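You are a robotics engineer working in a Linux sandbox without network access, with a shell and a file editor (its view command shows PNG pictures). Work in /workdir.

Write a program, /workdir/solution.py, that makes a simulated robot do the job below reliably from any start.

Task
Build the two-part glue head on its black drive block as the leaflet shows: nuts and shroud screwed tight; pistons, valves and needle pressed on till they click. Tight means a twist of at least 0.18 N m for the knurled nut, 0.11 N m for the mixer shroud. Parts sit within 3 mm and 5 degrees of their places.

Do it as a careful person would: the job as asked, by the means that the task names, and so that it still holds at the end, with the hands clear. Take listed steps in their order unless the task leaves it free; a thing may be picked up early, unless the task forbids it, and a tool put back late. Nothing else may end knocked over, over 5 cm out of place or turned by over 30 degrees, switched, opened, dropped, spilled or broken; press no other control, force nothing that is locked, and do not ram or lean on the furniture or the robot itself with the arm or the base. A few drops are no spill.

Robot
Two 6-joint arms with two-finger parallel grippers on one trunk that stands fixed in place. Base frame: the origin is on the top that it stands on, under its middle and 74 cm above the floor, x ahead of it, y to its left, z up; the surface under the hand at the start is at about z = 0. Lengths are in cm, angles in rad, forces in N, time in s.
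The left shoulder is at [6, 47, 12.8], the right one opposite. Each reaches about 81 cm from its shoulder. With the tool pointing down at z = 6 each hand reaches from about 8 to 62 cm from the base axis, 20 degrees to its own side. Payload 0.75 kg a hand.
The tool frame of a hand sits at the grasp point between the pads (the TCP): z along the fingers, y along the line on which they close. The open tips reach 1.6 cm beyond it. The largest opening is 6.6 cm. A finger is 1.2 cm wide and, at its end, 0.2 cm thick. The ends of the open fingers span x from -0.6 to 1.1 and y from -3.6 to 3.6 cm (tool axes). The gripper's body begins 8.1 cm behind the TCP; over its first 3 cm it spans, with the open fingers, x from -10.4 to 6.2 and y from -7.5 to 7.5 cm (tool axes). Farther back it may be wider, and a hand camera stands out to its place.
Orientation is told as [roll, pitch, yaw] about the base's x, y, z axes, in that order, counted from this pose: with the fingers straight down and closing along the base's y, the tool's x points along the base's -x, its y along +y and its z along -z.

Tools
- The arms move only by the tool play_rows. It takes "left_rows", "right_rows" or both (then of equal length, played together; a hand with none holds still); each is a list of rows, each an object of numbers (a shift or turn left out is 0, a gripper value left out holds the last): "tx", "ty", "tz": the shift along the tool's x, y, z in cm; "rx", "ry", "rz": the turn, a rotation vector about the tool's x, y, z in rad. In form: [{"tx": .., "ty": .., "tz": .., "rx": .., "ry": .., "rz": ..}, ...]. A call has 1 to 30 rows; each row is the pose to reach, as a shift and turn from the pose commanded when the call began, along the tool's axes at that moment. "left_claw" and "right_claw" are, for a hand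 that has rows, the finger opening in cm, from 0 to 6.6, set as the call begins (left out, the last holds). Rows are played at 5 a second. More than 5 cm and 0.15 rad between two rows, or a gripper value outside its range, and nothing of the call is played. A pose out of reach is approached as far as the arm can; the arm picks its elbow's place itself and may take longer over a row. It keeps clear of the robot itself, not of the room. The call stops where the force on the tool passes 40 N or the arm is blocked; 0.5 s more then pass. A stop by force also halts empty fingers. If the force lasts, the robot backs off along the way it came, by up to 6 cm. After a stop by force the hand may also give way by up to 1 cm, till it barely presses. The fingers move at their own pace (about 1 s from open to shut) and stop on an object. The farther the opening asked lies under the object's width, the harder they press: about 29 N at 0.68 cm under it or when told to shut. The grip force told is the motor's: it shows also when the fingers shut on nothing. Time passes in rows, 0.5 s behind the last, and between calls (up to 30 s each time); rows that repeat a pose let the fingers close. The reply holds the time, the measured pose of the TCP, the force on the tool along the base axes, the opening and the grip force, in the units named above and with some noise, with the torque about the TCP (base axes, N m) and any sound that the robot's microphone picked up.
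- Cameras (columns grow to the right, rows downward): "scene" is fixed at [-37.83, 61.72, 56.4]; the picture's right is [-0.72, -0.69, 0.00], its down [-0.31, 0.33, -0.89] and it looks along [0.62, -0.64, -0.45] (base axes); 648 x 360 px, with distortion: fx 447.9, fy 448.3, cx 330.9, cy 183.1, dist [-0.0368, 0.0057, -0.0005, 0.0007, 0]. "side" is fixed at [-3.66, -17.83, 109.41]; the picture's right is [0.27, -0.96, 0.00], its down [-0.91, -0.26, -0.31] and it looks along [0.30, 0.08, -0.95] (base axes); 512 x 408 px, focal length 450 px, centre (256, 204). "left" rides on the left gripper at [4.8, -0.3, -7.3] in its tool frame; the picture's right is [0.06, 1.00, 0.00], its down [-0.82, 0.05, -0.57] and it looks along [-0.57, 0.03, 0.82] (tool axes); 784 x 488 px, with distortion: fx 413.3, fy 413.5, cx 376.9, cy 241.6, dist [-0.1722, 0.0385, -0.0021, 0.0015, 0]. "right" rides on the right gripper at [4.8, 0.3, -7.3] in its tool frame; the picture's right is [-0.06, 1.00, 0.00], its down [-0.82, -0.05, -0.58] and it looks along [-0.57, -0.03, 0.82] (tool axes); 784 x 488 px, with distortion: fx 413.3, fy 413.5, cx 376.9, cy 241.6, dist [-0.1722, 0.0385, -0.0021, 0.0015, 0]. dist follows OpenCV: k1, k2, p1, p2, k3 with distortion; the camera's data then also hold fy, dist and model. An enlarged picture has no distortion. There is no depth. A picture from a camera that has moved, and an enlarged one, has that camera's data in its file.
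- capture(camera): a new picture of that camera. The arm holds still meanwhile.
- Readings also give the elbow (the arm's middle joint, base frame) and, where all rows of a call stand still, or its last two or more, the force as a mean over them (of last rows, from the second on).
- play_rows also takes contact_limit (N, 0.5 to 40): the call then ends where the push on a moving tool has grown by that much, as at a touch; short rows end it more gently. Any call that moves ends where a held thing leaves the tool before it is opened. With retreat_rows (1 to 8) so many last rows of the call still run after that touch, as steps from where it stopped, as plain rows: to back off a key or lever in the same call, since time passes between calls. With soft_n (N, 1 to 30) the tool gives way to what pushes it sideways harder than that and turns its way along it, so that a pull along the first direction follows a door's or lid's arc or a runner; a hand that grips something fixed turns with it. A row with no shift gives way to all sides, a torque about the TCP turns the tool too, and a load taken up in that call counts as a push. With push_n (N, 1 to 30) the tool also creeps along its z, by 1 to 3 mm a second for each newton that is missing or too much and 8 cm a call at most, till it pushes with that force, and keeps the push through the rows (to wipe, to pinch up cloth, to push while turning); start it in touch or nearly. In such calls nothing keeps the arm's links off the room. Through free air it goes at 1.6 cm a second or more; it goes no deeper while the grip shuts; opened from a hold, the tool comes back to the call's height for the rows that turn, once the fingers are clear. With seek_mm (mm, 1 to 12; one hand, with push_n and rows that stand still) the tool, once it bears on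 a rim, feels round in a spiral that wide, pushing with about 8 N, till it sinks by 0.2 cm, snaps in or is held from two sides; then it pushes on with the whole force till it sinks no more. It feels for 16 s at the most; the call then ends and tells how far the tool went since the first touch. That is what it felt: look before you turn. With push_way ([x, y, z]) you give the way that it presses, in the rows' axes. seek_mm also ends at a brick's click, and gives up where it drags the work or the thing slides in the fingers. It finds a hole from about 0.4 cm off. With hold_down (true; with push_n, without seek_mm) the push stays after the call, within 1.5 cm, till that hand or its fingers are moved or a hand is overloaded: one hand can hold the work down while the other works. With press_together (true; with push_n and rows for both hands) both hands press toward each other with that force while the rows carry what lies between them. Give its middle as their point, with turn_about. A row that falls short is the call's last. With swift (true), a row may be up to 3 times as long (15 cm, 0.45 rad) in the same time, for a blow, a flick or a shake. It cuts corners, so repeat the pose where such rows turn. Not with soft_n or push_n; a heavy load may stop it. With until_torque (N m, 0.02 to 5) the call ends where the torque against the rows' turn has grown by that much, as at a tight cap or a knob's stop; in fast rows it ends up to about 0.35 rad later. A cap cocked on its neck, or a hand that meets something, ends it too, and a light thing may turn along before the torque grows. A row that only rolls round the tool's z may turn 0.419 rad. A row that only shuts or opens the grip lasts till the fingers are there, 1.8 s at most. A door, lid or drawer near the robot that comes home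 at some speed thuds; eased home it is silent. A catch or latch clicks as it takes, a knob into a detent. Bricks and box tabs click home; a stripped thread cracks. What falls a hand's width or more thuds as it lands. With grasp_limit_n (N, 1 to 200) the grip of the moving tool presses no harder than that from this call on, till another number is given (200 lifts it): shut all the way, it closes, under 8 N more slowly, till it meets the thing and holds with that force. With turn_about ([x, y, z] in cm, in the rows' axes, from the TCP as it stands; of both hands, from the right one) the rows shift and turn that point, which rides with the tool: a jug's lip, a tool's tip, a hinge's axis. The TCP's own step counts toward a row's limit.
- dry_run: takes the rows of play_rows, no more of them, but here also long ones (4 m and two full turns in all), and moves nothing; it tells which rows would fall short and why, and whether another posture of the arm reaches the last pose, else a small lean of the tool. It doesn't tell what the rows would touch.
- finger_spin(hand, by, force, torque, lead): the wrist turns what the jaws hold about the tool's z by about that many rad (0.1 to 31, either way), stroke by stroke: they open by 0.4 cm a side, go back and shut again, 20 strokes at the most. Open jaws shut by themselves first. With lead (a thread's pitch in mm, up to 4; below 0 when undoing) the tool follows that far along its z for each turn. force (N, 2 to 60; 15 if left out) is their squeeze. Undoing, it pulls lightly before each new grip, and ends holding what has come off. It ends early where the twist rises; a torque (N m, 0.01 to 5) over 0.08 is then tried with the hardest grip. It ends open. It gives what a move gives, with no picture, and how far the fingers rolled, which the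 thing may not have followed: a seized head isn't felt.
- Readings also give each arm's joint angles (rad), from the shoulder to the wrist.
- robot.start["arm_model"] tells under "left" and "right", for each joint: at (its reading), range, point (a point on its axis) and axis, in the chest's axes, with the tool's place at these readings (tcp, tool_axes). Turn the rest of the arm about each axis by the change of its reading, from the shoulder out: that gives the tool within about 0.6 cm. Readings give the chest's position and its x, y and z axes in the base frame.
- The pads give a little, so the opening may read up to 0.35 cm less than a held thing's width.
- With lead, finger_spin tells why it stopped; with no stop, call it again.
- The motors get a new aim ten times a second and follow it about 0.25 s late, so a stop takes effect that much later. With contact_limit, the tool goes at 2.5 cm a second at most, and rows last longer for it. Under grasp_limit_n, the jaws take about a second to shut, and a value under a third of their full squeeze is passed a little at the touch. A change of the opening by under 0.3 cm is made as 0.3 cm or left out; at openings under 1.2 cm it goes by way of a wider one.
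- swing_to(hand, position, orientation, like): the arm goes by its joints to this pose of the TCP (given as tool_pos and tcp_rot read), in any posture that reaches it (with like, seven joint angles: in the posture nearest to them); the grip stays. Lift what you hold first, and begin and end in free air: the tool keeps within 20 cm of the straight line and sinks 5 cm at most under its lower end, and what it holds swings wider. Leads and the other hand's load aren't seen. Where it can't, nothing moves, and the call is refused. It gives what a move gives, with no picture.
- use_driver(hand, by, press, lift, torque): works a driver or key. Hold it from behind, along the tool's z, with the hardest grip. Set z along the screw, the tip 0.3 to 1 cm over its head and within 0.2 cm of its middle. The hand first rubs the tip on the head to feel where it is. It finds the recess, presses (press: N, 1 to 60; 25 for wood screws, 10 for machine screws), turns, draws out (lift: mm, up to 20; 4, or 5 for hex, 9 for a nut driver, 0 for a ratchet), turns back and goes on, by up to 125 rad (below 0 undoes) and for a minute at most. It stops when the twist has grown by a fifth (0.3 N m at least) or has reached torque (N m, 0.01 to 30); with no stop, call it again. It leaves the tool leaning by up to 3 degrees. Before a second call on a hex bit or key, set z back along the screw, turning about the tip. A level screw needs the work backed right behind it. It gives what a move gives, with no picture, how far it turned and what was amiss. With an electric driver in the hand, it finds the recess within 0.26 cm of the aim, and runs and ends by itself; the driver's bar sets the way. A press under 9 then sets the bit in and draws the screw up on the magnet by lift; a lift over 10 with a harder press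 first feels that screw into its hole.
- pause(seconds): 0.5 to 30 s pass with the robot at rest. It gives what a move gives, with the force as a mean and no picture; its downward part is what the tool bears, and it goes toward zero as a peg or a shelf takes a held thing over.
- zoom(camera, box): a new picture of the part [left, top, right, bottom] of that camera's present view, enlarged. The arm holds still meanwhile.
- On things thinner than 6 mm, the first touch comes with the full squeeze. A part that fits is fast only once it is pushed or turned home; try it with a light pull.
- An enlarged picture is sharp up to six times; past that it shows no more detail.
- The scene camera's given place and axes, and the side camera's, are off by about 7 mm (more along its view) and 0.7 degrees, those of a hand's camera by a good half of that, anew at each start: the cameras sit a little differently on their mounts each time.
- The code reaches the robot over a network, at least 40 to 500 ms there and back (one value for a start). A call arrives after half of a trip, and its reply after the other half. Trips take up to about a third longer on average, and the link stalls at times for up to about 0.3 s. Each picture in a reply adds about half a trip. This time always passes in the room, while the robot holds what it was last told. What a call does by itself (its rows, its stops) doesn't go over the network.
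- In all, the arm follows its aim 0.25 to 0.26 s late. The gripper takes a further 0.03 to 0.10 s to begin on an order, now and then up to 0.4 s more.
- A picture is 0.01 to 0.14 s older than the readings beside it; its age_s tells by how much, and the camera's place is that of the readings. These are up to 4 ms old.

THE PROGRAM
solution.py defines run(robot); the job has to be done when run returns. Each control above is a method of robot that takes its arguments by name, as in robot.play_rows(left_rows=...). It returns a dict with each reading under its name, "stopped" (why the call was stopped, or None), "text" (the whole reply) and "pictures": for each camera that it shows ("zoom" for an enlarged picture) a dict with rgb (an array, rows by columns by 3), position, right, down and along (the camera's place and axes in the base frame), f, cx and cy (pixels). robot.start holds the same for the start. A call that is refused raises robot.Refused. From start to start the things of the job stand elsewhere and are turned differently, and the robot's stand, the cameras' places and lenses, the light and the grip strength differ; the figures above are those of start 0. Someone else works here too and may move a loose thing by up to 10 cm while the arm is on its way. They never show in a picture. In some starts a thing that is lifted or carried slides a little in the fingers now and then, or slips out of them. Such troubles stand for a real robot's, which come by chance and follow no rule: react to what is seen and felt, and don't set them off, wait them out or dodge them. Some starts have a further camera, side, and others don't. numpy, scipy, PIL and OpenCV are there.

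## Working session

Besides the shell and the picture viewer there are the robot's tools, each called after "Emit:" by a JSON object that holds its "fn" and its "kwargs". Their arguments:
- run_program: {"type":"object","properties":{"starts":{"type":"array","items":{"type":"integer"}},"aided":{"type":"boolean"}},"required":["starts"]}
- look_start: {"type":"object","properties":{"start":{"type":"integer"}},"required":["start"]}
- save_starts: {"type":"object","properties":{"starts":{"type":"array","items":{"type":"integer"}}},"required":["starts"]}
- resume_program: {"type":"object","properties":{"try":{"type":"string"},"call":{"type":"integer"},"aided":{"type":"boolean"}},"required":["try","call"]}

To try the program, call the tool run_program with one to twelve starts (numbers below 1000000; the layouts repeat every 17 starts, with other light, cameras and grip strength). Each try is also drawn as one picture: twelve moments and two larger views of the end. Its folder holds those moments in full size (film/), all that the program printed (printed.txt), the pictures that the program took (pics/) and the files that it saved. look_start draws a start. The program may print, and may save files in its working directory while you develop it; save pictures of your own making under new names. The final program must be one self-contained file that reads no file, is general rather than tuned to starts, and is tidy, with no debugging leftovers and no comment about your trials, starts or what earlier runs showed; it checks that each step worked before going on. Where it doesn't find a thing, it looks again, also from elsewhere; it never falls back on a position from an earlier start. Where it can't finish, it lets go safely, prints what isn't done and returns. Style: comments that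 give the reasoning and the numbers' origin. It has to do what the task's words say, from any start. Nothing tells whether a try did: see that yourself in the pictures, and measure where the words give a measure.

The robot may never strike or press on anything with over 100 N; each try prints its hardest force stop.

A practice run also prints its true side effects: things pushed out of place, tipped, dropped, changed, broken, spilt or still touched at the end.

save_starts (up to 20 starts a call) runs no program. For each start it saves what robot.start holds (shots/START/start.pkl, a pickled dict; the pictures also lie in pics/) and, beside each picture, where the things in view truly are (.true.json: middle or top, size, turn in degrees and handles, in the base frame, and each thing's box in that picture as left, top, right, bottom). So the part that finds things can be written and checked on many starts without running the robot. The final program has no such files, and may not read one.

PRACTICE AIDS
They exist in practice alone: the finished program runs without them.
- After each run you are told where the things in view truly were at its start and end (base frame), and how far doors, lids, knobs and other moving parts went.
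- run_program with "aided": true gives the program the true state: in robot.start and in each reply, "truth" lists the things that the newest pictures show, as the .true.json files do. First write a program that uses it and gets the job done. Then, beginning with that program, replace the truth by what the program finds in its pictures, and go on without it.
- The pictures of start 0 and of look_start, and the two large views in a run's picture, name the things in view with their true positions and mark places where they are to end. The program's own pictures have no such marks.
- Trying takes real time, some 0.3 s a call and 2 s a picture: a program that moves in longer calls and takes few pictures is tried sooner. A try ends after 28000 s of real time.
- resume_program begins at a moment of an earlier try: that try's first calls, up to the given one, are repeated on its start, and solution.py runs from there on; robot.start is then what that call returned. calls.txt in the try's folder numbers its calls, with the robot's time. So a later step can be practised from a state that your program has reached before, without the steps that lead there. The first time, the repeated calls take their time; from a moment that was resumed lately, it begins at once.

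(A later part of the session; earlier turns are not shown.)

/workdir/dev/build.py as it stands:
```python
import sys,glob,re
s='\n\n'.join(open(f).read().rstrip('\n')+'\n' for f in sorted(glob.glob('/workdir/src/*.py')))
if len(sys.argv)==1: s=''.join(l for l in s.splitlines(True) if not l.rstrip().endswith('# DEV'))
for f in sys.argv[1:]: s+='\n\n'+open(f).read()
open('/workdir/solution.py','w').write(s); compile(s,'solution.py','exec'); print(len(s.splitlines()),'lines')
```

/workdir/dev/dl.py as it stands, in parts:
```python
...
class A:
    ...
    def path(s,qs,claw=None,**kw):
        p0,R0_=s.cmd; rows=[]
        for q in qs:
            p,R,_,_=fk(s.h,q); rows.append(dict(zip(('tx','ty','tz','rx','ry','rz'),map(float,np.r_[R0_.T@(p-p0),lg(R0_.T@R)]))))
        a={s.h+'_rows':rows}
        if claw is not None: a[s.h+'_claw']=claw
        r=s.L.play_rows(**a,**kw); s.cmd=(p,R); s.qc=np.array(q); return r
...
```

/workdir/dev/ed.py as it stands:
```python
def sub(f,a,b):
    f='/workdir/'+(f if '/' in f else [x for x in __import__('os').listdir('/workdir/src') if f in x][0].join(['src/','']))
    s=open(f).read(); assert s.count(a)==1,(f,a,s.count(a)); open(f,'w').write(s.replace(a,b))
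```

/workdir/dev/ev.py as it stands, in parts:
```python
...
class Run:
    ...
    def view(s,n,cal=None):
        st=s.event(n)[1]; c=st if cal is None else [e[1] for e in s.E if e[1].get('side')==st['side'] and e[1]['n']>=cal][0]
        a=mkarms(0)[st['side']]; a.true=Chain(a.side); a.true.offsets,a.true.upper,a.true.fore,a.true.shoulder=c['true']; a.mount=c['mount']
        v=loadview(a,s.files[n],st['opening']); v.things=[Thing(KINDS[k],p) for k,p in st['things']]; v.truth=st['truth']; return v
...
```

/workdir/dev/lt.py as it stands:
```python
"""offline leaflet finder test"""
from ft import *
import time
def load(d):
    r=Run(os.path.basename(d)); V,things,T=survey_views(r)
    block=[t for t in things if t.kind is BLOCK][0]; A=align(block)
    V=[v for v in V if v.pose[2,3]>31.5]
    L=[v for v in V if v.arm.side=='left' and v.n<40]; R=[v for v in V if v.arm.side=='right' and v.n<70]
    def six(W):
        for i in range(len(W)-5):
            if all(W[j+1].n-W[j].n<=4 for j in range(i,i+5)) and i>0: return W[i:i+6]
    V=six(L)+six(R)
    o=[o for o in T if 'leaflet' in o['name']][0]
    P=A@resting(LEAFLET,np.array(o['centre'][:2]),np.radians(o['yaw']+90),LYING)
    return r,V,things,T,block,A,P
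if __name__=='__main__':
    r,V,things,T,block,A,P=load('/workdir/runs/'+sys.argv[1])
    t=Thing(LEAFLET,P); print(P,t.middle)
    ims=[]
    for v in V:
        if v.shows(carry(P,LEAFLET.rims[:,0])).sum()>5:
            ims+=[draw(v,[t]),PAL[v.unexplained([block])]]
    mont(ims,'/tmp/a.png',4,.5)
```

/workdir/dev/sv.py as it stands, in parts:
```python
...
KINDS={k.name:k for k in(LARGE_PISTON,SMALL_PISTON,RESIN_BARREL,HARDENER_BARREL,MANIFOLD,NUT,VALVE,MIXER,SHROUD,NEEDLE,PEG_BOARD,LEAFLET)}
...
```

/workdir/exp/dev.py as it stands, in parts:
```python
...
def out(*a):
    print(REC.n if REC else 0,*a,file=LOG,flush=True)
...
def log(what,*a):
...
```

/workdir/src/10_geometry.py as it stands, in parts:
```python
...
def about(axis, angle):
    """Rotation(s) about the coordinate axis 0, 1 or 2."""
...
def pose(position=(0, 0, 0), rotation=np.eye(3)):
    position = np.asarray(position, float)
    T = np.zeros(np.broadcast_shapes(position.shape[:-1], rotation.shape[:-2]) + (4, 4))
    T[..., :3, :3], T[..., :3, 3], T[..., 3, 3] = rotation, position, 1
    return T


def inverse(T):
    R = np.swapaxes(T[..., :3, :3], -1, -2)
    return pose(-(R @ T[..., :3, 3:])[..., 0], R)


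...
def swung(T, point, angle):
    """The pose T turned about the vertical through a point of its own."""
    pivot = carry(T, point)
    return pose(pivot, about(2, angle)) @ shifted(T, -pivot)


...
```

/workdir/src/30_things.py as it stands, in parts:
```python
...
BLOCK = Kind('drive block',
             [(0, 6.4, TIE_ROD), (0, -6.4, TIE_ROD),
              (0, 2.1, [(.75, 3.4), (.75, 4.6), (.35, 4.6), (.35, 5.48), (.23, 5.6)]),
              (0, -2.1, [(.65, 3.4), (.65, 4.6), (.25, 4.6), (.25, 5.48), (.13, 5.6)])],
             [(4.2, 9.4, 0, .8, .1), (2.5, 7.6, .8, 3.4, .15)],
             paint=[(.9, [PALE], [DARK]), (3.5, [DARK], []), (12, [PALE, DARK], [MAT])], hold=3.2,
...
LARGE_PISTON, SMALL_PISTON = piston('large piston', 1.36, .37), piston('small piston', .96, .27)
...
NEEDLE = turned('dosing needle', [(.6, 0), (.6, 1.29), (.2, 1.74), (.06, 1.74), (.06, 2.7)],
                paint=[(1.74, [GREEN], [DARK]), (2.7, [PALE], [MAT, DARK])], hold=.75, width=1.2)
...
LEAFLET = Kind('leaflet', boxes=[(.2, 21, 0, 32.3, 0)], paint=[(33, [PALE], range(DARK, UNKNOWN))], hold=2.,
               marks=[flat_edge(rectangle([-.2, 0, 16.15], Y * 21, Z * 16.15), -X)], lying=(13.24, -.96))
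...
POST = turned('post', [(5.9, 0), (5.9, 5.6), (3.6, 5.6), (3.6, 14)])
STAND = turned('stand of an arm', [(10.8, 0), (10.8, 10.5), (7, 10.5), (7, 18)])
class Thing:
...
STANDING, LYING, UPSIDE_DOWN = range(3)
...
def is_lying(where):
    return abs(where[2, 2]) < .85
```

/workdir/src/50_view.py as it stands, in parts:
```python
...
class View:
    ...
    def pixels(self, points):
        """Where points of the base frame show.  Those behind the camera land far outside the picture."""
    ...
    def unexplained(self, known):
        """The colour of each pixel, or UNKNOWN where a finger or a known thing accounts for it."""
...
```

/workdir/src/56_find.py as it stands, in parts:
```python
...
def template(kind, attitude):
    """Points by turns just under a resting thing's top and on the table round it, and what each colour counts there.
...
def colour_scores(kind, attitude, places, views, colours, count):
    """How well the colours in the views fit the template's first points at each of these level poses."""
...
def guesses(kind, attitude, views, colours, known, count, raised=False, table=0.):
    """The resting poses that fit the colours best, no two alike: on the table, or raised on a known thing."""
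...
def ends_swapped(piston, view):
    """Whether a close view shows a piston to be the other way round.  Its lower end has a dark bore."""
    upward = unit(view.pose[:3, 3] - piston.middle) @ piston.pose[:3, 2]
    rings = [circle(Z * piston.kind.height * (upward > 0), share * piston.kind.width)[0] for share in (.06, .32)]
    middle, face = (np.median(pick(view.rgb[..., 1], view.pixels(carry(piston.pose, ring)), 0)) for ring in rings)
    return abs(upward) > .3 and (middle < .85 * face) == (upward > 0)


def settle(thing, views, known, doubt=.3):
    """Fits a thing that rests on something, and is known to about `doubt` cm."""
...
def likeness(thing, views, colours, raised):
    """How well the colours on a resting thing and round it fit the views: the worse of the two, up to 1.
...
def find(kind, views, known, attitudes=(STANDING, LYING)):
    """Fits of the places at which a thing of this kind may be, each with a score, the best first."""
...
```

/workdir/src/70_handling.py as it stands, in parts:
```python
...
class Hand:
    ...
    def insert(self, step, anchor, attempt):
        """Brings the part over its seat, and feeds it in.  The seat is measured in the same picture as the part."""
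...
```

View /tmp/a.png

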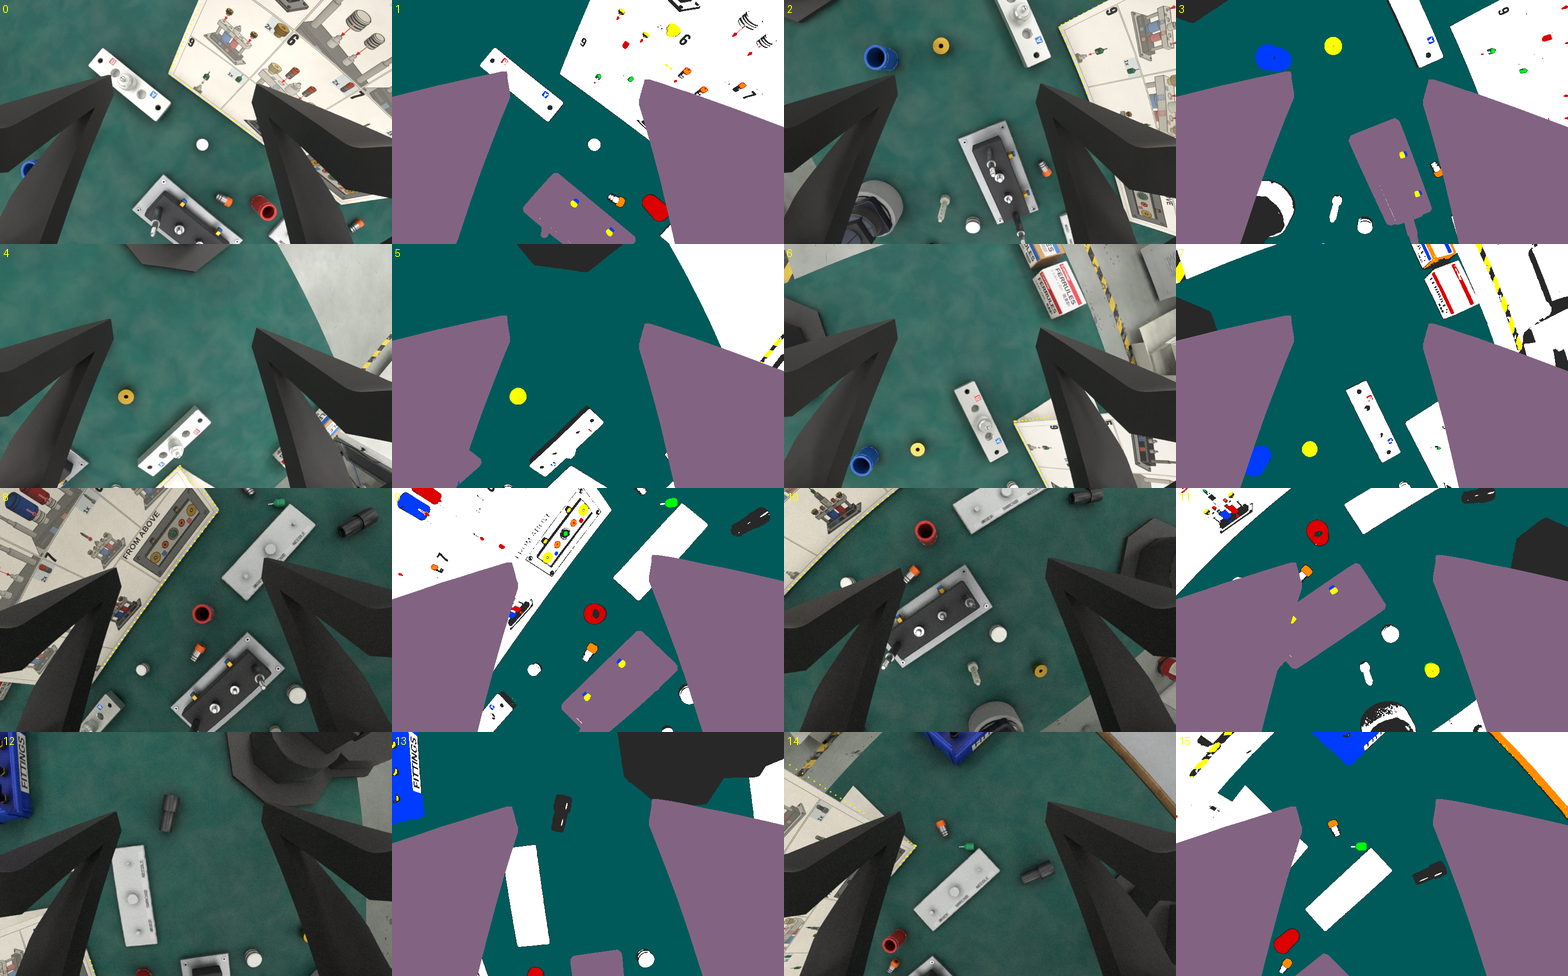

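```bash
cd /workdir/dev; cat > lt2.py <<'EOF'
from lt import *
for d in sorted(sum((glob.glob('/workdir/runs/'+p) for p in sys.argv[1].split()),[])):
    r,V,things,T,block,A,P=load(d)
    known=[t for t in things if t.kind in(BLOCK,POST,STAND)]
    t0=time.time(); fits=find(LEAFLET,V,known,[LYING]); t0=time.time()-t0
    colours=[v.unexplained(known) for v in V]
    f=settle(Thing(LEAFLET,P),V,known,.15+.04*LEAFLET.radius); c=likeness(Thing(LEAFLET,f.pose),V,colours,False)
    rest=template(LEAFLET,LYING)[0]
    pl=(P@inverse(rest))[None].astype(np.float32)
    print(d[-11:],len(V),'true c%.2f q%.2f'%(c,f.quality),[round(float(colour_scores(LEAFLET,LYING,pl,V,colours,n)[0]),2) for n in(12,32,64)],'|',' '.join('%s c%.2f q%.2f s%.2f;'%((inverse(P)@g.pose)[:2,3].round(1),g.colour,g.quality,g.score) for g in fits[:3]),'%.0fs'%t0,flush=True)
print(template(LEAFLET,LYING)[1][:12])
EOF
OMP_NUM_THREADS=1 python3 lt2.py '032_*'
```

```text
032_start34 12 true c0.85 q0.90 [0.37, 0.32, 0.33] | [-0.1 -0.1] c0.85 q0.90 s1.32; [0.2 0.3] c0.67 q0.21 s0.54; [ 4.1 -2.7] c0.46 q0.15 s0.38; 1s
032_start35 12 true c0.84 q0.91 [0.43, 0.35, 0.35] | [-0.2 -5.2] c0.66 q0.37 s0.70; [  3.1 -12.4] c0.34 q0.13 s0.30; [ -9.2 -21. ] c-0.13 q0.30 s0.23; 1s
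032_start36 12 true c0.90 q0.88 [0.45, 0.47, 0.45] | [-0.2 -0. ] c0.90 q0.88 s1.33; [-0.2  6. ] c0.69 q0.72 s1.07; [-0.4  3.1] c0.65 q0.24 s0.56; 1s
032_start37 12 true c0.82 q0.84 [0.29, 0.27, 0.27] | [-0.2 15.1] c0.49 q0.61 s0.86; [  2.1 -19.1] c-0.01 q0.09 s0.09; [-0.2  2.2] c0.04 q0.06 s0.08; 1s
032_start38 12 true c0.83 q0.83 [0.37, 0.3, 0.31] | [ -0.2 -11. ] c0.52 q0.67 s0.93; [  0.3 -11.8] c0.39 q0.13 s0.33; [-6.3 30.7] c-0.22 q0.29 s0.18; 1s
032_start39 12 true c0.84 q0.83 [0.37, 0.32, 0.32] | [-0.2  0.3] c0.85 q0.83 s1.26; [ -0.2 -18.7] c0.30 q0.46 s0.61; [0.3 3.8] c0.30 q0.15 s0.30; 1s
032_start40 12 true c0.83 q0.76 [0.0, 0.0, 0.0] | [ -0.3 -11.2] c0.51 q0.51 s0.77; [  1.6 -16.5] c0.22 q0.11 s0.23; [ 0.4 -7.4] c0.25 q0.09 s0.21; 1s
032_start41 12 true c0.85 q0.85 [0.0, 0.0, 0.0] | [ -0.1 -18.5] c0.22 q0.55 s0.66; [  0.5 -11.5] c0.33 q0.10 s0.27; [  0.9 -18.2] c0.14 q0.12 s0.19; 1s
032_start42 12 true c0.84 q0.77 [0.2, 0.22, 0.23] | [-0.  15.5] c0.31 q0.50 s0.66; [  3.1 -20.3] c0.33 q0.09 s0.26; [-11.  -17.8] c-0.15 q0.10 s0.03; 1s
032_start43 12 true c0.88 q0.82 [0.25, 0.2, 0.2] | [-0.2 -4. ] c0.74 q0.70 s1.07; [ -0.2 -11.3] c0.53 q0.58 s0.85; [  1.  -12.5] c0.39 q0.13 s0.33; 1s
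032_start44 12 true c0.85 q0.87 [0.3, 0.43, 0.42] | [-0.1  0.3] c0.85 q0.87 s1.30; [-0.1 -0.7] c0.83 q0.83 s1.25; [-0.1  5.5] c0.71 q0.78 s1.14; 1s
032_start45 12 true c0.87 q0.85 [0.51, 0.48, 0.49] | [-0.3  0. ] c0.87 q0.85 s1.29; [-0.2 -5.8] c0.62 q0.69 s1.01; [  7.6 -20.2] c0.61 q0.12 s0.43; 1s
[[ 16.59  20.44  25.46]
 [  3.54 -22.05   0.  ]
 [ -1.    19.58   0.25]
 [  3.55  21.98   0.  ]
 [ 16.82 -19.05  25.63]
 [ -2.53 -11.24   0.  ]
 [  2.5  -20.57   5.09]
 [ -2.65  12.64   0.  ]
 [ 16.85  -2.12  25.65]
 [ -2.6   19.39   0.  ]
 [  8.01  19.94  13.01]
 [ -2.55 -17.83   0.  ]]
```

```bash
cd /workdir/dev; cat ed.py; cat > /tmp/e.py <<'EOF'
import sys; sys.path.insert(0,'/workdir/dev')
from ed import sub
sub('56_find',"near = (np.abs(view.pixels(points[:, 0]) - view.centre) < view.centre + 15 * kind.radius).all(1)","near = (np.abs(view.pixels(places[:, :3, 3]) - view.centre) < view.centre + 20 * kind.radius).all(1)")
EOF
python3 /tmp/e.py; cd ..; python3 dev/build.py exp/dev.py; cd dev; OMP_NUM_THREADS=1 python3 lt2.py '032_* 031_*'
```

```text
def sub(f,a,b):
    f='/workdir/'+(f if '/' in f else [x for x in __import__('os').listdir('/workdir/src') if f in x][0].join(['src/','']))
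    s=open(f).read(); assert s.count(a)==1,(f,a,s.count(a)); open(f,'w').write(s.replace(a,b))
2097 lines
031_start19 12 true c0.86 q0.87 [0.58, 0.68, 0.68] | [-0.3 -0. ] c0.86 q0.87 s1.29; [-0.2  5.7] c0.74 q0.70 s1.07; [-0.2 -6. ] c0.60 q0.66 s0.96; 1s
031_start22 12 true c0.88 q0.81 [0.55, 0.63, 0.67] | [-0.2  0.3] c0.88 q0.81 s1.25; [-0.1  7.6] c0.61 q0.64 s0.95; [ -0.2 -10.8] c0.60 q0.63 s0.93; 1s
031_start23 12 true c0.87 q0.84 [0.57, 0.65, 0.66] | [-0.2  0.1] c0.87 q0.85 s1.28; [-0.2  3. ] c0.67 q0.75 s1.09; [-0.2 10.9] c0.30 q0.63 s0.78; 1s
031_start25 12 true c0.83 q0.62 [0.45, 0.61, 0.6] | [ 0.  -0.5] c0.83 q0.62 s1.03; [ 0.  -5.3] c0.76 q0.53 s0.91; [0.  8.8] c0.57 q0.49 s0.78; 1s
031_start26 12 true c0.86 q0.86 [0.69, 0.7, 0.69] | [-0.2  0.1] c0.86 q0.86 s1.30; [-0.2  4.6] c0.61 q0.72 s1.03; [-0.2 14. ] c0.34 q0.60 s0.77; 1s
031_start27 12 true c0.86 q0.89 [0.48, 0.62, 0.64] | [-0.1  0.2] c0.86 q0.89 s1.32; [-0.1  7.7] c0.61 q0.77 s1.07; [-0.1 -6. ] c0.68 q0.72 s1.07; 1s
031_start28 12 true c0.88 q0.85 [0.68, 0.68, 0.68] | [-0.2  0. ] c0.88 q0.85 s1.29; [-0.2  8. ] c0.52 q0.63 s0.89; [-6.5  2.1] c0.22 q0.38 s0.48; 1s
031_start29 12 true c0.89 q0.85 [0.66, 0.66, 0.68] | [-0.2  0.1] c0.89 q0.85 s1.30; [-0.2  6.2] c0.77 q0.75 s1.13; [-0.2 -6.1] c0.62 q0.66 s0.97; 1s
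031_start30 12 true c0.77 q0.77 [0.6, 0.59, 0.61] | [-0.2  0.1] c0.77 q0.77 s1.16; [-0.1  6.9] c0.50 q0.62 s0.87; [-0.4 -1.1] c0.71 q0.33 s0.69; 1s
031_start31 12 true c0.89 q0.86 [0.62, 0.73, 0.74] | [-0.3 -0.2] c0.89 q0.86 s1.30; [-0.3  5.8] c0.74 q0.74 s1.11; [-0.3 -5.8] c0.73 q0.74 s1.11; 1s
031_start32 12 true c0.82 q0.79 [0.58, 0.64, 0.63] | [-0.2 -0. ] c0.84 q0.80 s1.22; [-0.2 -5.9] c0.60 q0.71 s1.01; [-0.2  4.5] c0.62 q0.69 s1.00; 1s
031_start33 12 true c0.82 q0.86 [0.57, 0.59, 0.61] | [-0.1  0.3] c0.82 q0.86 s1.28; [-0.1 11. ] c0.46 q0.70 s0.93; [-0.1 15.9] c0.57 q0.64 s0.92; 1s
032_start34 12 true c0.85 q0.90 [0.55, 0.64, 0.65] | [-0.1 -0.1] c0.85 q0.90 s1.32; [-0.1 -5.8] c0.66 q0.73 s1.06; [-0.1  9.3] c0.46 q0.66 s0.89; 1s
032_start35 12 true c0.84 q0.91 [0.65, 0.67, 0.67] | [-0.2  0.1] c0.84 q0.91 s1.33; [-0.1  6.1] c0.70 q0.74 s1.09; [ -0.2 -10.8] c0.43 q0.65 s0.87; 1s
032_start36 12 true c0.90 q0.88 [0.65, 0.72, 0.71] | [-0.2 -0. ] c0.90 q0.88 s1.33; [-0.2  5.3] c0.67 q0.73 s1.07; [-0.2 -6.2] c0.57 q0.68 s0.97; 1s
032_start37 12 true c0.82 q0.84 [0.52, 0.62, 0.62] | [-0.1 -0.2] c0.82 q0.84 s1.25; [-0.2 10.9] c0.47 q0.67 s0.90; [ 0.2 16.1] c0.56 q0.23 s0.51; 1s
032_start38 12 true c0.83 q0.83 [0.53, 0.63, 0.64] | [-0.2  0.3] c0.80 q0.80 s1.20; [-0.2  7.6] c0.54 q0.65 s0.92; [-0.3 14.8] c0.25 q0.54 s0.66; 1s
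032_start39 12 true c0.84 q0.83 [0.55, 0.63, 0.66] | [-0.2  0.3] c0.84 q0.83 s1.25; [-0.2  3. ] c0.73 q0.73 s1.09; [-0.1  7.8] c0.60 q0.66 s0.96; 1s
032_start40 12 true c0.83 q0.76 [0.47, 0.59, 0.58] | [-0.2  0.4] c0.83 q0.76 s1.17; [-0.3 -5.8] c0.67 q0.64 s0.98; [-0.2  6.9] c0.59 q0.61 s0.91; 1s
032_start41 12 true c0.85 q0.85 [0.54, 0.67, 0.66] | [-0.2  0.7] c0.83 q0.82 s1.24; [-0.3  5.3] c0.70 q0.73 s1.08; [-0.2 -6.9] c0.62 q0.72 s1.04; 1s
032_start42 12 true c0.84 q0.77 [0.44, 0.59, 0.6] | [-0.1  0.5] c0.84 q0.75 s1.17; [-0.1 -5.7] c0.65 q0.67 s0.99; [-0.1  4.5] c0.46 q0.65 s0.88; 1s
032_start43 12 true c0.88 q0.82 [0.63, 0.69, 0.67] | [-0.3 -0. ] c0.88 q0.82 s1.26; [-0.2 -6.2] c0.74 q0.68 s1.05; [-0.3  6.8] c0.66 q0.69 s1.02; 1s
032_start44 12 true c0.85 q0.87 [0.53, 0.64, 0.64] | [-0.1  0.3] c0.85 q0.87 s1.30; [-0.1 -2.7] c0.73 q0.78 s1.15; [ -0.1 -11.1] c0.57 q0.73 s1.01; 1s
032_start45 12 true c0.87 q0.85 [0.67, 0.66, 0.67] | [-0.3  0. ] c0.87 q0.85 s1.29; [-0.2  5.9] c0.56 q0.65 s0.94; [-6.9 -2.5] c0.06 q0.37 s0.40; 1s
[[ 16.59  20.44  25.46]
 [  3.54 -22.05   0.  ]
 [ -1.    19.58   0.25]
 [  3.55  21.98   0.  ]
 [ 16.82 -19.05  25.63]
 [ -2.53 -11.24   0.  ]
 [  2.5  -20.57   5.09]
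 [ -2.65  12.64   0.  ]
 [ 16.85  -2.12  25.65]
 [ -2.6   19.39   0.  ]
 [  8.01  19.94  13.01]
 [ -2.55 -17.83   0.  ]]
```

```bash
cd /workdir; grep -n -i -A3 "needle" runs/032_start34/log.txt | cut -c1-190 | head -70
```

```text
35:68 find dosing needle [ 33.45 -22.12] z-0.1 c0.81 q0.33 s0.74; [ 33.28 -22.1 ] z-0.0 c0.81 q0.32 s0.73
36:70 find dosing needle [ 33.36 -22.05] z-0.1 c0.81 q0.33 s0.74; [ 33.44 -22.05] z-0.1 c0.77 q0.35 s0.73
37:73 find dosing needle [ 33.36 -22.05] z-0.1 c0.81 q0.33 s0.74; [ 33.44 -22.05] z-0.1 c0.77 q0.35 s0.73
38:76 find dosing needle [ 33.36 -22.05] z-0.1 c0.81 q0.33 s0.74; [ 33.44 -22.05] z-0.1 c0.77 q0.35 s0.73
39:79 find dosing needle [ 33.41 -22.02] z-0.1 c0.76 q0.36 s0.74; [ 33.46 -22.05] z-0.1 c0.74 q0.37 s0.74
40:82 find dosing needle [ 33.44 -22.07] z-0.1 c0.79 q0.36 s0.75; [ 33.38 -22.03] z-0.1 c0.78 q0.35 s0.74
41-82 recal 166 [0.49 1.31 3.58]
42-82 surveyed at 182.8 block [25.21 -3.13] cpu 41
43-82 PLAN mixer tube [21.38 -0.28  4.03] right lean 0  cost 5.6 (1.0 0.2) ('stand', array([ 23.5, -31.5]))
--
232:570 PLAN dosing needle [ 33.41 -22.07   1.21] right lean -68  cost 7.9 (3.4 2.6) seat
233-572   before q 0.35 a 31 [ 0.03 -0.    0.05] [-0.   0.7  1.1] err [ 0.53  1.28 -0.14] tilt 98/90 
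234-579   gripped 1.14 [-0.21  0.14 -0.13] B 4
235-582   in hand q 0.37 a 37 [-0.42  0.01 -0.08] [ 0.2  0.1 -0.6] err [ 0.05 -0.08  1.59] tilt 1/173 
--
250:604 PLAN dosing needle [ 33.42 -22.04   1.26] right lean -68  cost 7.6 (3.0 2.8) seat
251-606   before q 0.38 a 30 [ 0.06 -0.07  0.03] [-0.  -0.1 -0.5] err [ 0.52  1.31 -0.11] tilt 98/89 
252-610   gripped 1.14 [-0.1   0.06  0.11] B 2
253-613   in hand q 0.42 a 40 [ 0.02 -0.02  0.01] [ 0.1 -0.1 -0.2] err [ 0.02 -0.02  1.23] tilt 0/173 
--
268:632 PLAN dosing needle [ 33.51 -22.01   1.29] right lean -68  cost 7.7 (3.1 2.8) seat
269-634   before q 0.37 a 30 [0.03 0.01 0.02] [ 0.   1.  -1.7] err [ 0.53  1.24 -0.09] tilt 99/89 
270-638   gripped 1.14 [ 0.03  0.08 -0.02] B 2
271-641   in hand q 0.38 a 40 [ 0.04 -0.01 -0.01] [ 0.  -0.1 -0. ] err [ 0.08 -0.12  1.18] tilt 0/172 
--
286:665 PLAN dosing needle [ 33.52 -21.98   1.31] right lean -55  cost 8.2 (3.6 2.8) seat
287-667   before q 0.30 a 34 [ 0.29  0.21 -0.  ] [ 0.  -0.   0.6] err [ 0.76  1.59 -0.09] tilt 99/90 
288-667 TROUBLE Lost('it is not where it was')
289:667 find dosing needle 
290:669 find dosing needle [ 32.6  -23.17] z0.0 c0.78 q0.64 s1.03; [ 33.07 -22.26] z-0.0 c0.68 q0.35 s0.69
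291:671 find dosing needle [ 32.61 -23.18] z0.0 c0.88 q0.66 s1.09; [ 32.6  -23.17] z0.0 c0.88 q0.65 s1.09
292:671 PLAN dosing needle [ 32.61 -23.18   1.34] right lean 68  cost 15.6 (8.8 5.4) seat
293-673   before q 0.51 a 38 [-0.03  0.07 -0.01] [-0.   0.1  2.7] err [-0.01  0.03 -0.07] tilt 90/90 
294-677   gripped 1.14 [0.03 0.15 0.11] B 2
295-680   in hand q 0.57 a 42 [-0.   -0.01 -0.02] [-0.   1.2 -0.1] err [-0.06 -0.   -0.14] tilt 1/0 
--
303:691 DONE dosing needle 1324.2
```

```bash
cd /workdir/dev; cat > /tmp/e.py <<'EOF'
import sys; sys.path.insert(0,'/workdir/dev')
from ed import sub
sub('56_find','''def examine(part, view, known):
    """Fits a resting part in a close view, which may show it to be the other way round than it seemed from afar."""
    def over(where):
        return where @ pose(Z * part.kind.height, about(0, np.pi))

    fit = settle(part, [view], known, .25)
    if part.kind in (LARGE_PISTON, SMALL_PISTON):
        if ends_swapped(Thing(part.kind, fit.pose), view):
            log('FLIPPED')  # DEV
            fit.pose = over(fit.pose)
    elif part.kind.flips and not is_lying(part.pose):
        other = settle(Thing(part.kind, over(part.pose)), [view], known, .25)
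''','''def end_for_end(kind, where):
    """The pose of a resting part that is the other way round.  A needle's tip hardly shows, so its hub stays put."""
    if is_lying(where):
        return swung(where, Z * (kind.hold if kind is NEEDLE else kind.height / 2), np.pi)
    return where @ pose(Z * kind.height, about(0, np.pi))


def examine(part, view, known):
    """Fits a resting part in a close view, which may show it to be the other way round than it seemed from afar."""
    fit = settle(part, [view], known, .25)
    if part.kind in (LARGE_PISTON, SMALL_PISTON):
        if ends_swapped(Thing(part.kind, fit.pose), view):
            log('FLIPPED')  # DEV
            fit.pose = end_for_end(part.kind, fit.pose)
    elif part.kind.flips or is_lying(part.pose):
        other = settle(Thing(part.kind, end_for_end(part.kind, part.pose)), [view], known, .25)
''')
sub('56_find','''    colours, fits = [view.unexplained(known) for view in views], []
    for attitude, raised in itertools.product(attitudes, (False, True)):
        for where in guesses(kind, attitude, views, colours, known, 2 if raised else 4, raised):
            fit''','''    colours, fits = [view.unexplained(known) for view in views], []
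    for attitude, raised in itertools.product(attitudes, (False, True)):
        places = guesses(kind, attitude, views, colours, known, 2 if raised else 4, raised)
        if places and attitude == LYING and kind.width:   # colours may not tell a part's ends apart
            places.append(end_for_end(kind, places[0]))
        for where in places:
            fit''')
EOF
python3 /tmp/e.py; cd ..; python3 dev/build.py exp/dev.py; cd dev; cat > exa.py <<'EOF'
"""examine(): quality of the right way round against the wrong, for all 'before' events"""
from ev import *
for d in sorted(sum((glob.glob('/workdir/runs/'+p) for p in sys.argv[1].split()),[])):
    r=Run(os.path.basename(d)); out=[]
    for e in r.E:
        if e[0]=='before' and is_lying(e[2]['pose']):
            v=r.view(e[1]['n']); k=KINDS[e[2]['kind']]; others=[Thing(KINDS[a],b) for a,b in e[2]['others']]
            a=settle(Thing(k,e[2]['prior']),[v],others,.25); b=settle(Thing(k,end_for_end(k,e[2]['prior'])),[v],others,.25)
            out.append('%s%d %.2f/%.2f%s'%(k.name.split()[-1][:4],e[1]['n'],a.quality,b.quality,'!!'*int(b.quality>a.quality+.03)))
    print(d[-11:],' '.join(out),flush=True)
EOF
OMP_NUM_THREADS=1 python3 exa.py '032_* 031_*' & OMP_NUM_THREADS=1 python3 ft.py '032_start3[4-9]' needle; wait
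```

```text
2104 lines
031_start19 valv92 0.66/0.29
031_start22 valv61 0.62/0.30 valv344 0.26/0.33!! valv348 0.73/0.35 valv392 0.70/0.33 shro472 0.54/0.20 need525 0.69/0.51
031_start23 valv346 0.69/0.27 valv384 0.73/0.31 shro460 0.61/0.24 need525 0.60/0.49
031_start25 nut316 0.62/0.24 valv375 0.72/0.36 valv391 0.71/0.39 valv437 0.65/0.31 shro500 0.62/0.31 need555 0.69/0.47 need571 0.12/0.08 need575 0.70/0.59
031_start26 valv324 0.71/0.33 valv341 0.73/0.36 valv384 0.74/0.35 shro484 0.58/0.33 shro501 0.57/0.24 need559 0.61/0.46
031_start27 valv341 0.67/0.30 valv385 0.72/0.38 shro453 0.56/0.28 shro475 0.56/0.25 need541 0.63/0.48
031_start28 
031_start29 valv335 0.58/0.24 valv377 0.69/0.34 shro448 0.52/0.26 shro465 0.14/0.13 shro471 0.59/0.27 need532 0.70/0.44 need547 0.58/0.48
031_start30 valv83 0.51/0.20 valv464 0.58/0.28 valv556 0.63/0.35 valv574 0.06/0.09 valv578 0.71/0.30 shro642 0.48/0.25 shro669 0.55/0.26 need725 0.64/0.50
031_start31 valv71 0.62/0.27 need90 0.61/0.39 valv390 0.66/0.32 valv434 0.62/0.26 shro496 0.49/0.32 need547 0.59/0.48
032_start34 16 need 0.95/0.62
031_start32 valv89 0.59/0.26 valv411 0.65/0.31 valv447 0.69/0.28 shro531 0.55/0.27 need592 0.60/0.45
031_start33 
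032_start34 valv381 0.74/0.39 valv414 0.59/0.28 valv429 0.71/0.33 shro498 0.45/0.24 shro516 0.63/0.26 need572 0.35/0.59!! need606 0.38/0.59!! need634 0.37/0.58!! need667 0.30/0.62!! need673 0.51/0.42
032_start35 valv355 0.70/0.44 valv374 0.75/0.35 valv416 0.75/0.38 shro487 0.59/0.27 shro503 0.59/0.24 need558 0.64/0.49
032_start36 valv69 0.62/0.26 valv329 0.01/0.01 valv335 0.62/0.26 valv378 0.78/0.32 shro441 0.50/0.25 shro456 0.13/0.11 shro462 0.60/0.24 need510 0.67/0.35
032_start37 valv387 0.68/0.35 valv434 0.68/0.38 shro514 0.58/0.27 need572 0.64/0.24
032_start38 valv63 0.02/0.02 valv342 0.72/0.36 need398 0.67/0.44
032_start39 valv63 0.56/0.27 valv346 0.73/0.37 valv386 0.67/0.34 shro454 0.52/0.24 need506 0.68/0.49
032_start40 valv406 0.77/0.29 valv450 0.67/0.24 shro519 0.63/0.23 need592 0.70/0.37
032_start35 16 need 1.10/0.40
032_start41 valv321 0.70/0.35 valv371 0.72/0.36 shro439 0.53/0.19 need583 0.71/0.33 need598 0.66/0.24
032_start42 valv331 0.68/0.31 valv346 0.61/0.36 valv385 0.65/0.33 shro457 0.47/0.24 need508 0.67/0.47 need525 0.68/0.40
032_start43 valv320 0.70/0.33 valv335 0.67/0.39 valv390 0.70/0.39 shro457 0.60/0.33 shro472 0.54/0.19 need530 0.69/0.34
032_start44 valv309 0.61/0.30 valv357 0.63/0.32 shro422 0.47/0.25 shro450 0.59/0.22 need504 0.64/0.29
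032_start45 valv81 0.67/0.28 valv364 0.72/0.37 valv410 0.74/0.36 valv426 0.69/0.38 shro527 0.51/0.26 shro544 0.58/0.23 need595 0.68/0.51
032_start36 15 need 1.12/0.00
032_start37 15 need 1.04/0.43
032_start38 14 need 1.18/0.11
032_start39 14 need 1.17/0.35
```

```bash
cd /workdir; grep -n -B12 -A6 "TROUBLE" runs/032_start45/log.txt | cut -c1-150 | head -50;  grep -n -B9 -A8 "TROUBLE" runs/032_start39/log.txt | cut -c1-150 | head -40
```

```text
122-264     stroke 21.96 tw 0.04 [-0.01 -0.01 -0.18] 2.46
123-267     stroke 27.44 tw -0.00 [-0.03  0.03 -0.19] 2.55
124-273     stroke 32.93 tw 0.06 [-0.05  0.06 -0.01] 2.49
125-283     stroke 38.40 tw -0.11 [-0.04  0.02 -0.01] 2.46
126-287     twist 38.40 tw 0.18 [-0.09 -0.01 -0.  ] 2.44
127-288     twist 38.40 tw 0.21 [-0.09 -0.01 -0.  ] 2.44
128-289     twist 38.40 tw 0.25 [-0.08 -0.   -0.  ] 2.41
129-290     twist 38.40 tw 0.25 [-0.08  0.   -0.  ] 2.41
130-291     twist 38.40 tw 0.33 [-0.06  0.    0.  ] 2.41
131-294 DONE knurled nut 517.1
132-294 PLAN knurled nut [ 18.6  -45.35   1.03] right lean 35  cost 1.9 (0.6 0.7) seat
133-297   before q 0.01 a 37 [-0.07  0.04 -0.  ] [-0. -0. -0.] err [-2.39  6.7  -0.07] tilt 0/0 
134:297 TROUBLE Lost('it is not where it was')
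135-297 find knurled nut 
136-299 find knurled nut [ 20.96 -51.98] z1.0 c0.79 q0.77 s1.17; [ 20.76 -52.51] z0.4 c0.84 q0.53 s0.95
137-301 find knurled nut [ 20.96 -51.98] z1.0 c0.81 q0.75 s1.15; [ 20.76 -52.54] z0.4 c0.87 q0.51 s0.95
138-301 PLAN knurled nut [ 20.96 -51.98   1.03] right lean 24  cost 1.9 (0.7 0.8) seat
139-303   before q 0.86 a 36 [-0.01  0.03 -0.05] [ 0.  0. -0.] err [ 0.03  0.26 -0.13] tilt 0/0 
140-307   gripped 2.49 [-0.02 -0.02  0.11] B -1
--
191-458     down [-0.14  0.13  1.22] [ 0.8 -0.2] B 9 1.34 
192-459     shove [ 0.05 -0.17  0.84] [-0.2 -0. ] B 3 1.37 
193-460     press 9 [ 0.05 -0.2   0.57] [-0.4 -0. ] B 6 1.37 
194-461     press 12 [ 0.05 -0.19  0.45] [-0.4  0. ] B 15 1.37 
195-466   seated q 0.66 a 43 [-0.02 -0.02  0.11] [ 2.7 -0.5  0. ] err [-0.03  0.01  0.01] tilt 3/4 c 0.58
196-475     push 7 [ 0.   -0.01 -0.19] [-0.  -0.1] B 6 0.0 
197-476     push 10 [-0.01 -0.01 -0.2 ] [ 0.1 -0.1] B 10 0.0 
198-477     push 13 [-0.03 -0.04 -0.21] [ 0.1 -0.1] B 12 0.0 
199-478     push 16 [-0.04 -0.05 -0.22] [ 0.1 -0.1] B 15 0.0 
200-479     push 19 [-0.04 -0.07 -0.25] [ 0.1 -0.1] B 18 0.0 
201-480     push 22 [-0.05 -0.07 -0.26] [ 0.  -0.2] B 26 0.0 
202-481     push 25 [-0.06 -0.06 -0.27] [-0.  -0.2] B 28 0.0 
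203:483 TROUBLE Trouble('it did not click')
204-485   seated q 0.64 a 42 [-0.05  0.01  0.13] [ 2.6 -2.2  0. ] err [-0.01 -0.06  0.03] tilt 3/4 c 0.64
205-491     push 7 [-0.11  0.03 -0.23] [-0.   0.3] B 5 0.0 
206-492     push 10 [-0.11  0.03 -0.24] [-0.   0.2] B 10 0.0 
207-493     push 13 [-0.11  0.04 -0.24] [0.3 0.2] B 12 0.0 
208-494     push 16 [-0.12  0.04 -0.26] [0.3 0.2] B 17 0.0 
209-495     push 19 [-0.12  0.03 -0.27] [0.3 0.2] B 18 0.0 
46-105     entry [-0.08 -0.04  1.01] [-0.   0.1] B -1 2.59 
47-106     entry [-0.04 -0.02  0.99] [0. 0.] B -1 2.59 
48-107     down [0.06 0.07 0.58] [0. 0.] B 2 2.59 
49-108     press 9 [ 0.06  0.11 -0.01] [0.3 0.1] B 6 2.59 
50-109    ! heard: snap
51-109     press 12 [ 0.04  0.14 -0.11] [0.4 0.2] B 19 2.59 CLICK
52-112 DONE large piston 192.2
53-112 PLAN small piston [33.19 -7.72  0.81] right lean 0  cost 2.2 (0.7 1.0) seat
54-115   before q 0.00 a 63 [ 0.03 -0.05  0.  ] [-0.  0.  0.] err [-6.82  2.26 -0.09] tilt 0/0 
55:115 TROUBLE Lost('it is not where it was')
56-115 find small piston 
57-117 find small piston [ 42.27 -10.76] z1.0 c0.81 q0.70 s1.11; [ 42.23 -10.77] z-1.0 c0.81 q0.68 s1.01
58-119 find small piston [ 42.21 -10.76] z1.0 c0.80 q0.66 s1.06; [ 42.2  -10.76] z-1.0 c0.80 q0.69 s1.01
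59-119 PLAN small piston [ 42.21 -10.76   0.83] right lean 0  cost 2.5 (0.9 1.1) seat
60-121   before q 0.68 a 63 [ 0.03  0.01 -0.01] [ 0. -0. -0.] err [-0.08  0.12 -0.08] tilt 0/0 
61-127   gripped 1.78 [-0.04 -0.04 -0.09] B -0
62-130   in hand q 0.65 a 78 [ 0.01 -0.02  0.06] [ 0.2 -0.7  0. ] err [-0.03  0.05 -0.17] tilt 1/0 
63-130   anchor q 0.45 a 214 [ 0.12 -0.04  0.04] [-0.1 -0.  -0.4]  
--
223-504 PLAN dosing needle [35.08  9.79  0.66] left lean 68  cost 12.0 (5.8 4.8) seat
224-506   before q 0.68 a 35 [ 0.06 -0.03  0.03] [ 0.  -1.3  1.4] err [-0.18 -0.09  0.09] tilt 88/90 
225-514   gripped 1.15 [ 0.06 -0.01 -0.09] B -5
226-517   in hand q 0.68 a 40 [-0.    0.02  0.02] [-0.1 -0.4 -0.3] err [0.13 0.02 0.08] tilt 1/3 
227-517   anchor q 0.63 a 34 [-0.01  0.03  0.03] [ 0.1  0.  -0. ] err [-0.03 -0.01 -0.1 ] tilt 0/0 
228-524     entry [-0.02 -0.04  1.01] [-0.1  0.3] B 1 1.15 
229-525     entry [-0.01 -0.03  0.99] [-0.3  0.2] B 3 1.15 
230-526     down [-0.02 -0.04  1.  ] [-0.6  0.1] B 7 1.15 
231-527     shove [ 0.02 -0.09  1.  ] [-0.3  0.2] B 11 1.15 
232:527 TROUBLE Trouble('it did not go in')
233-531   in hand q 0.69 a 39 [0.   0.   0.01] [-0.1  0.1 -0.2] err [0.18 0.05 0.09] tilt 0/2 
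234-531   anchor q 0.61 a 36 [-0.02  0.03  0.02] [ 0.1  0.  -0. ] err [-0.01 -0.02 -0.1 ] tilt 0/0 
235-540     entry [0.1  0.03 0.97] [-0.1  0.3] B 1 1.15 
236-541     entry [0.05 0.04 0.84] [-0.2  0.3] B 1 1.15 
237-542     down [0.02 0.06 0.61] [-0.3  0.3] B 4 1.15 
238-543    ! heard: snap
239-543     shove [0.09 0.03 0.2 ] [ 0.6 -0.3] B 8 1.15 CLICK
240-546 DONE dosing needle 978.6
```

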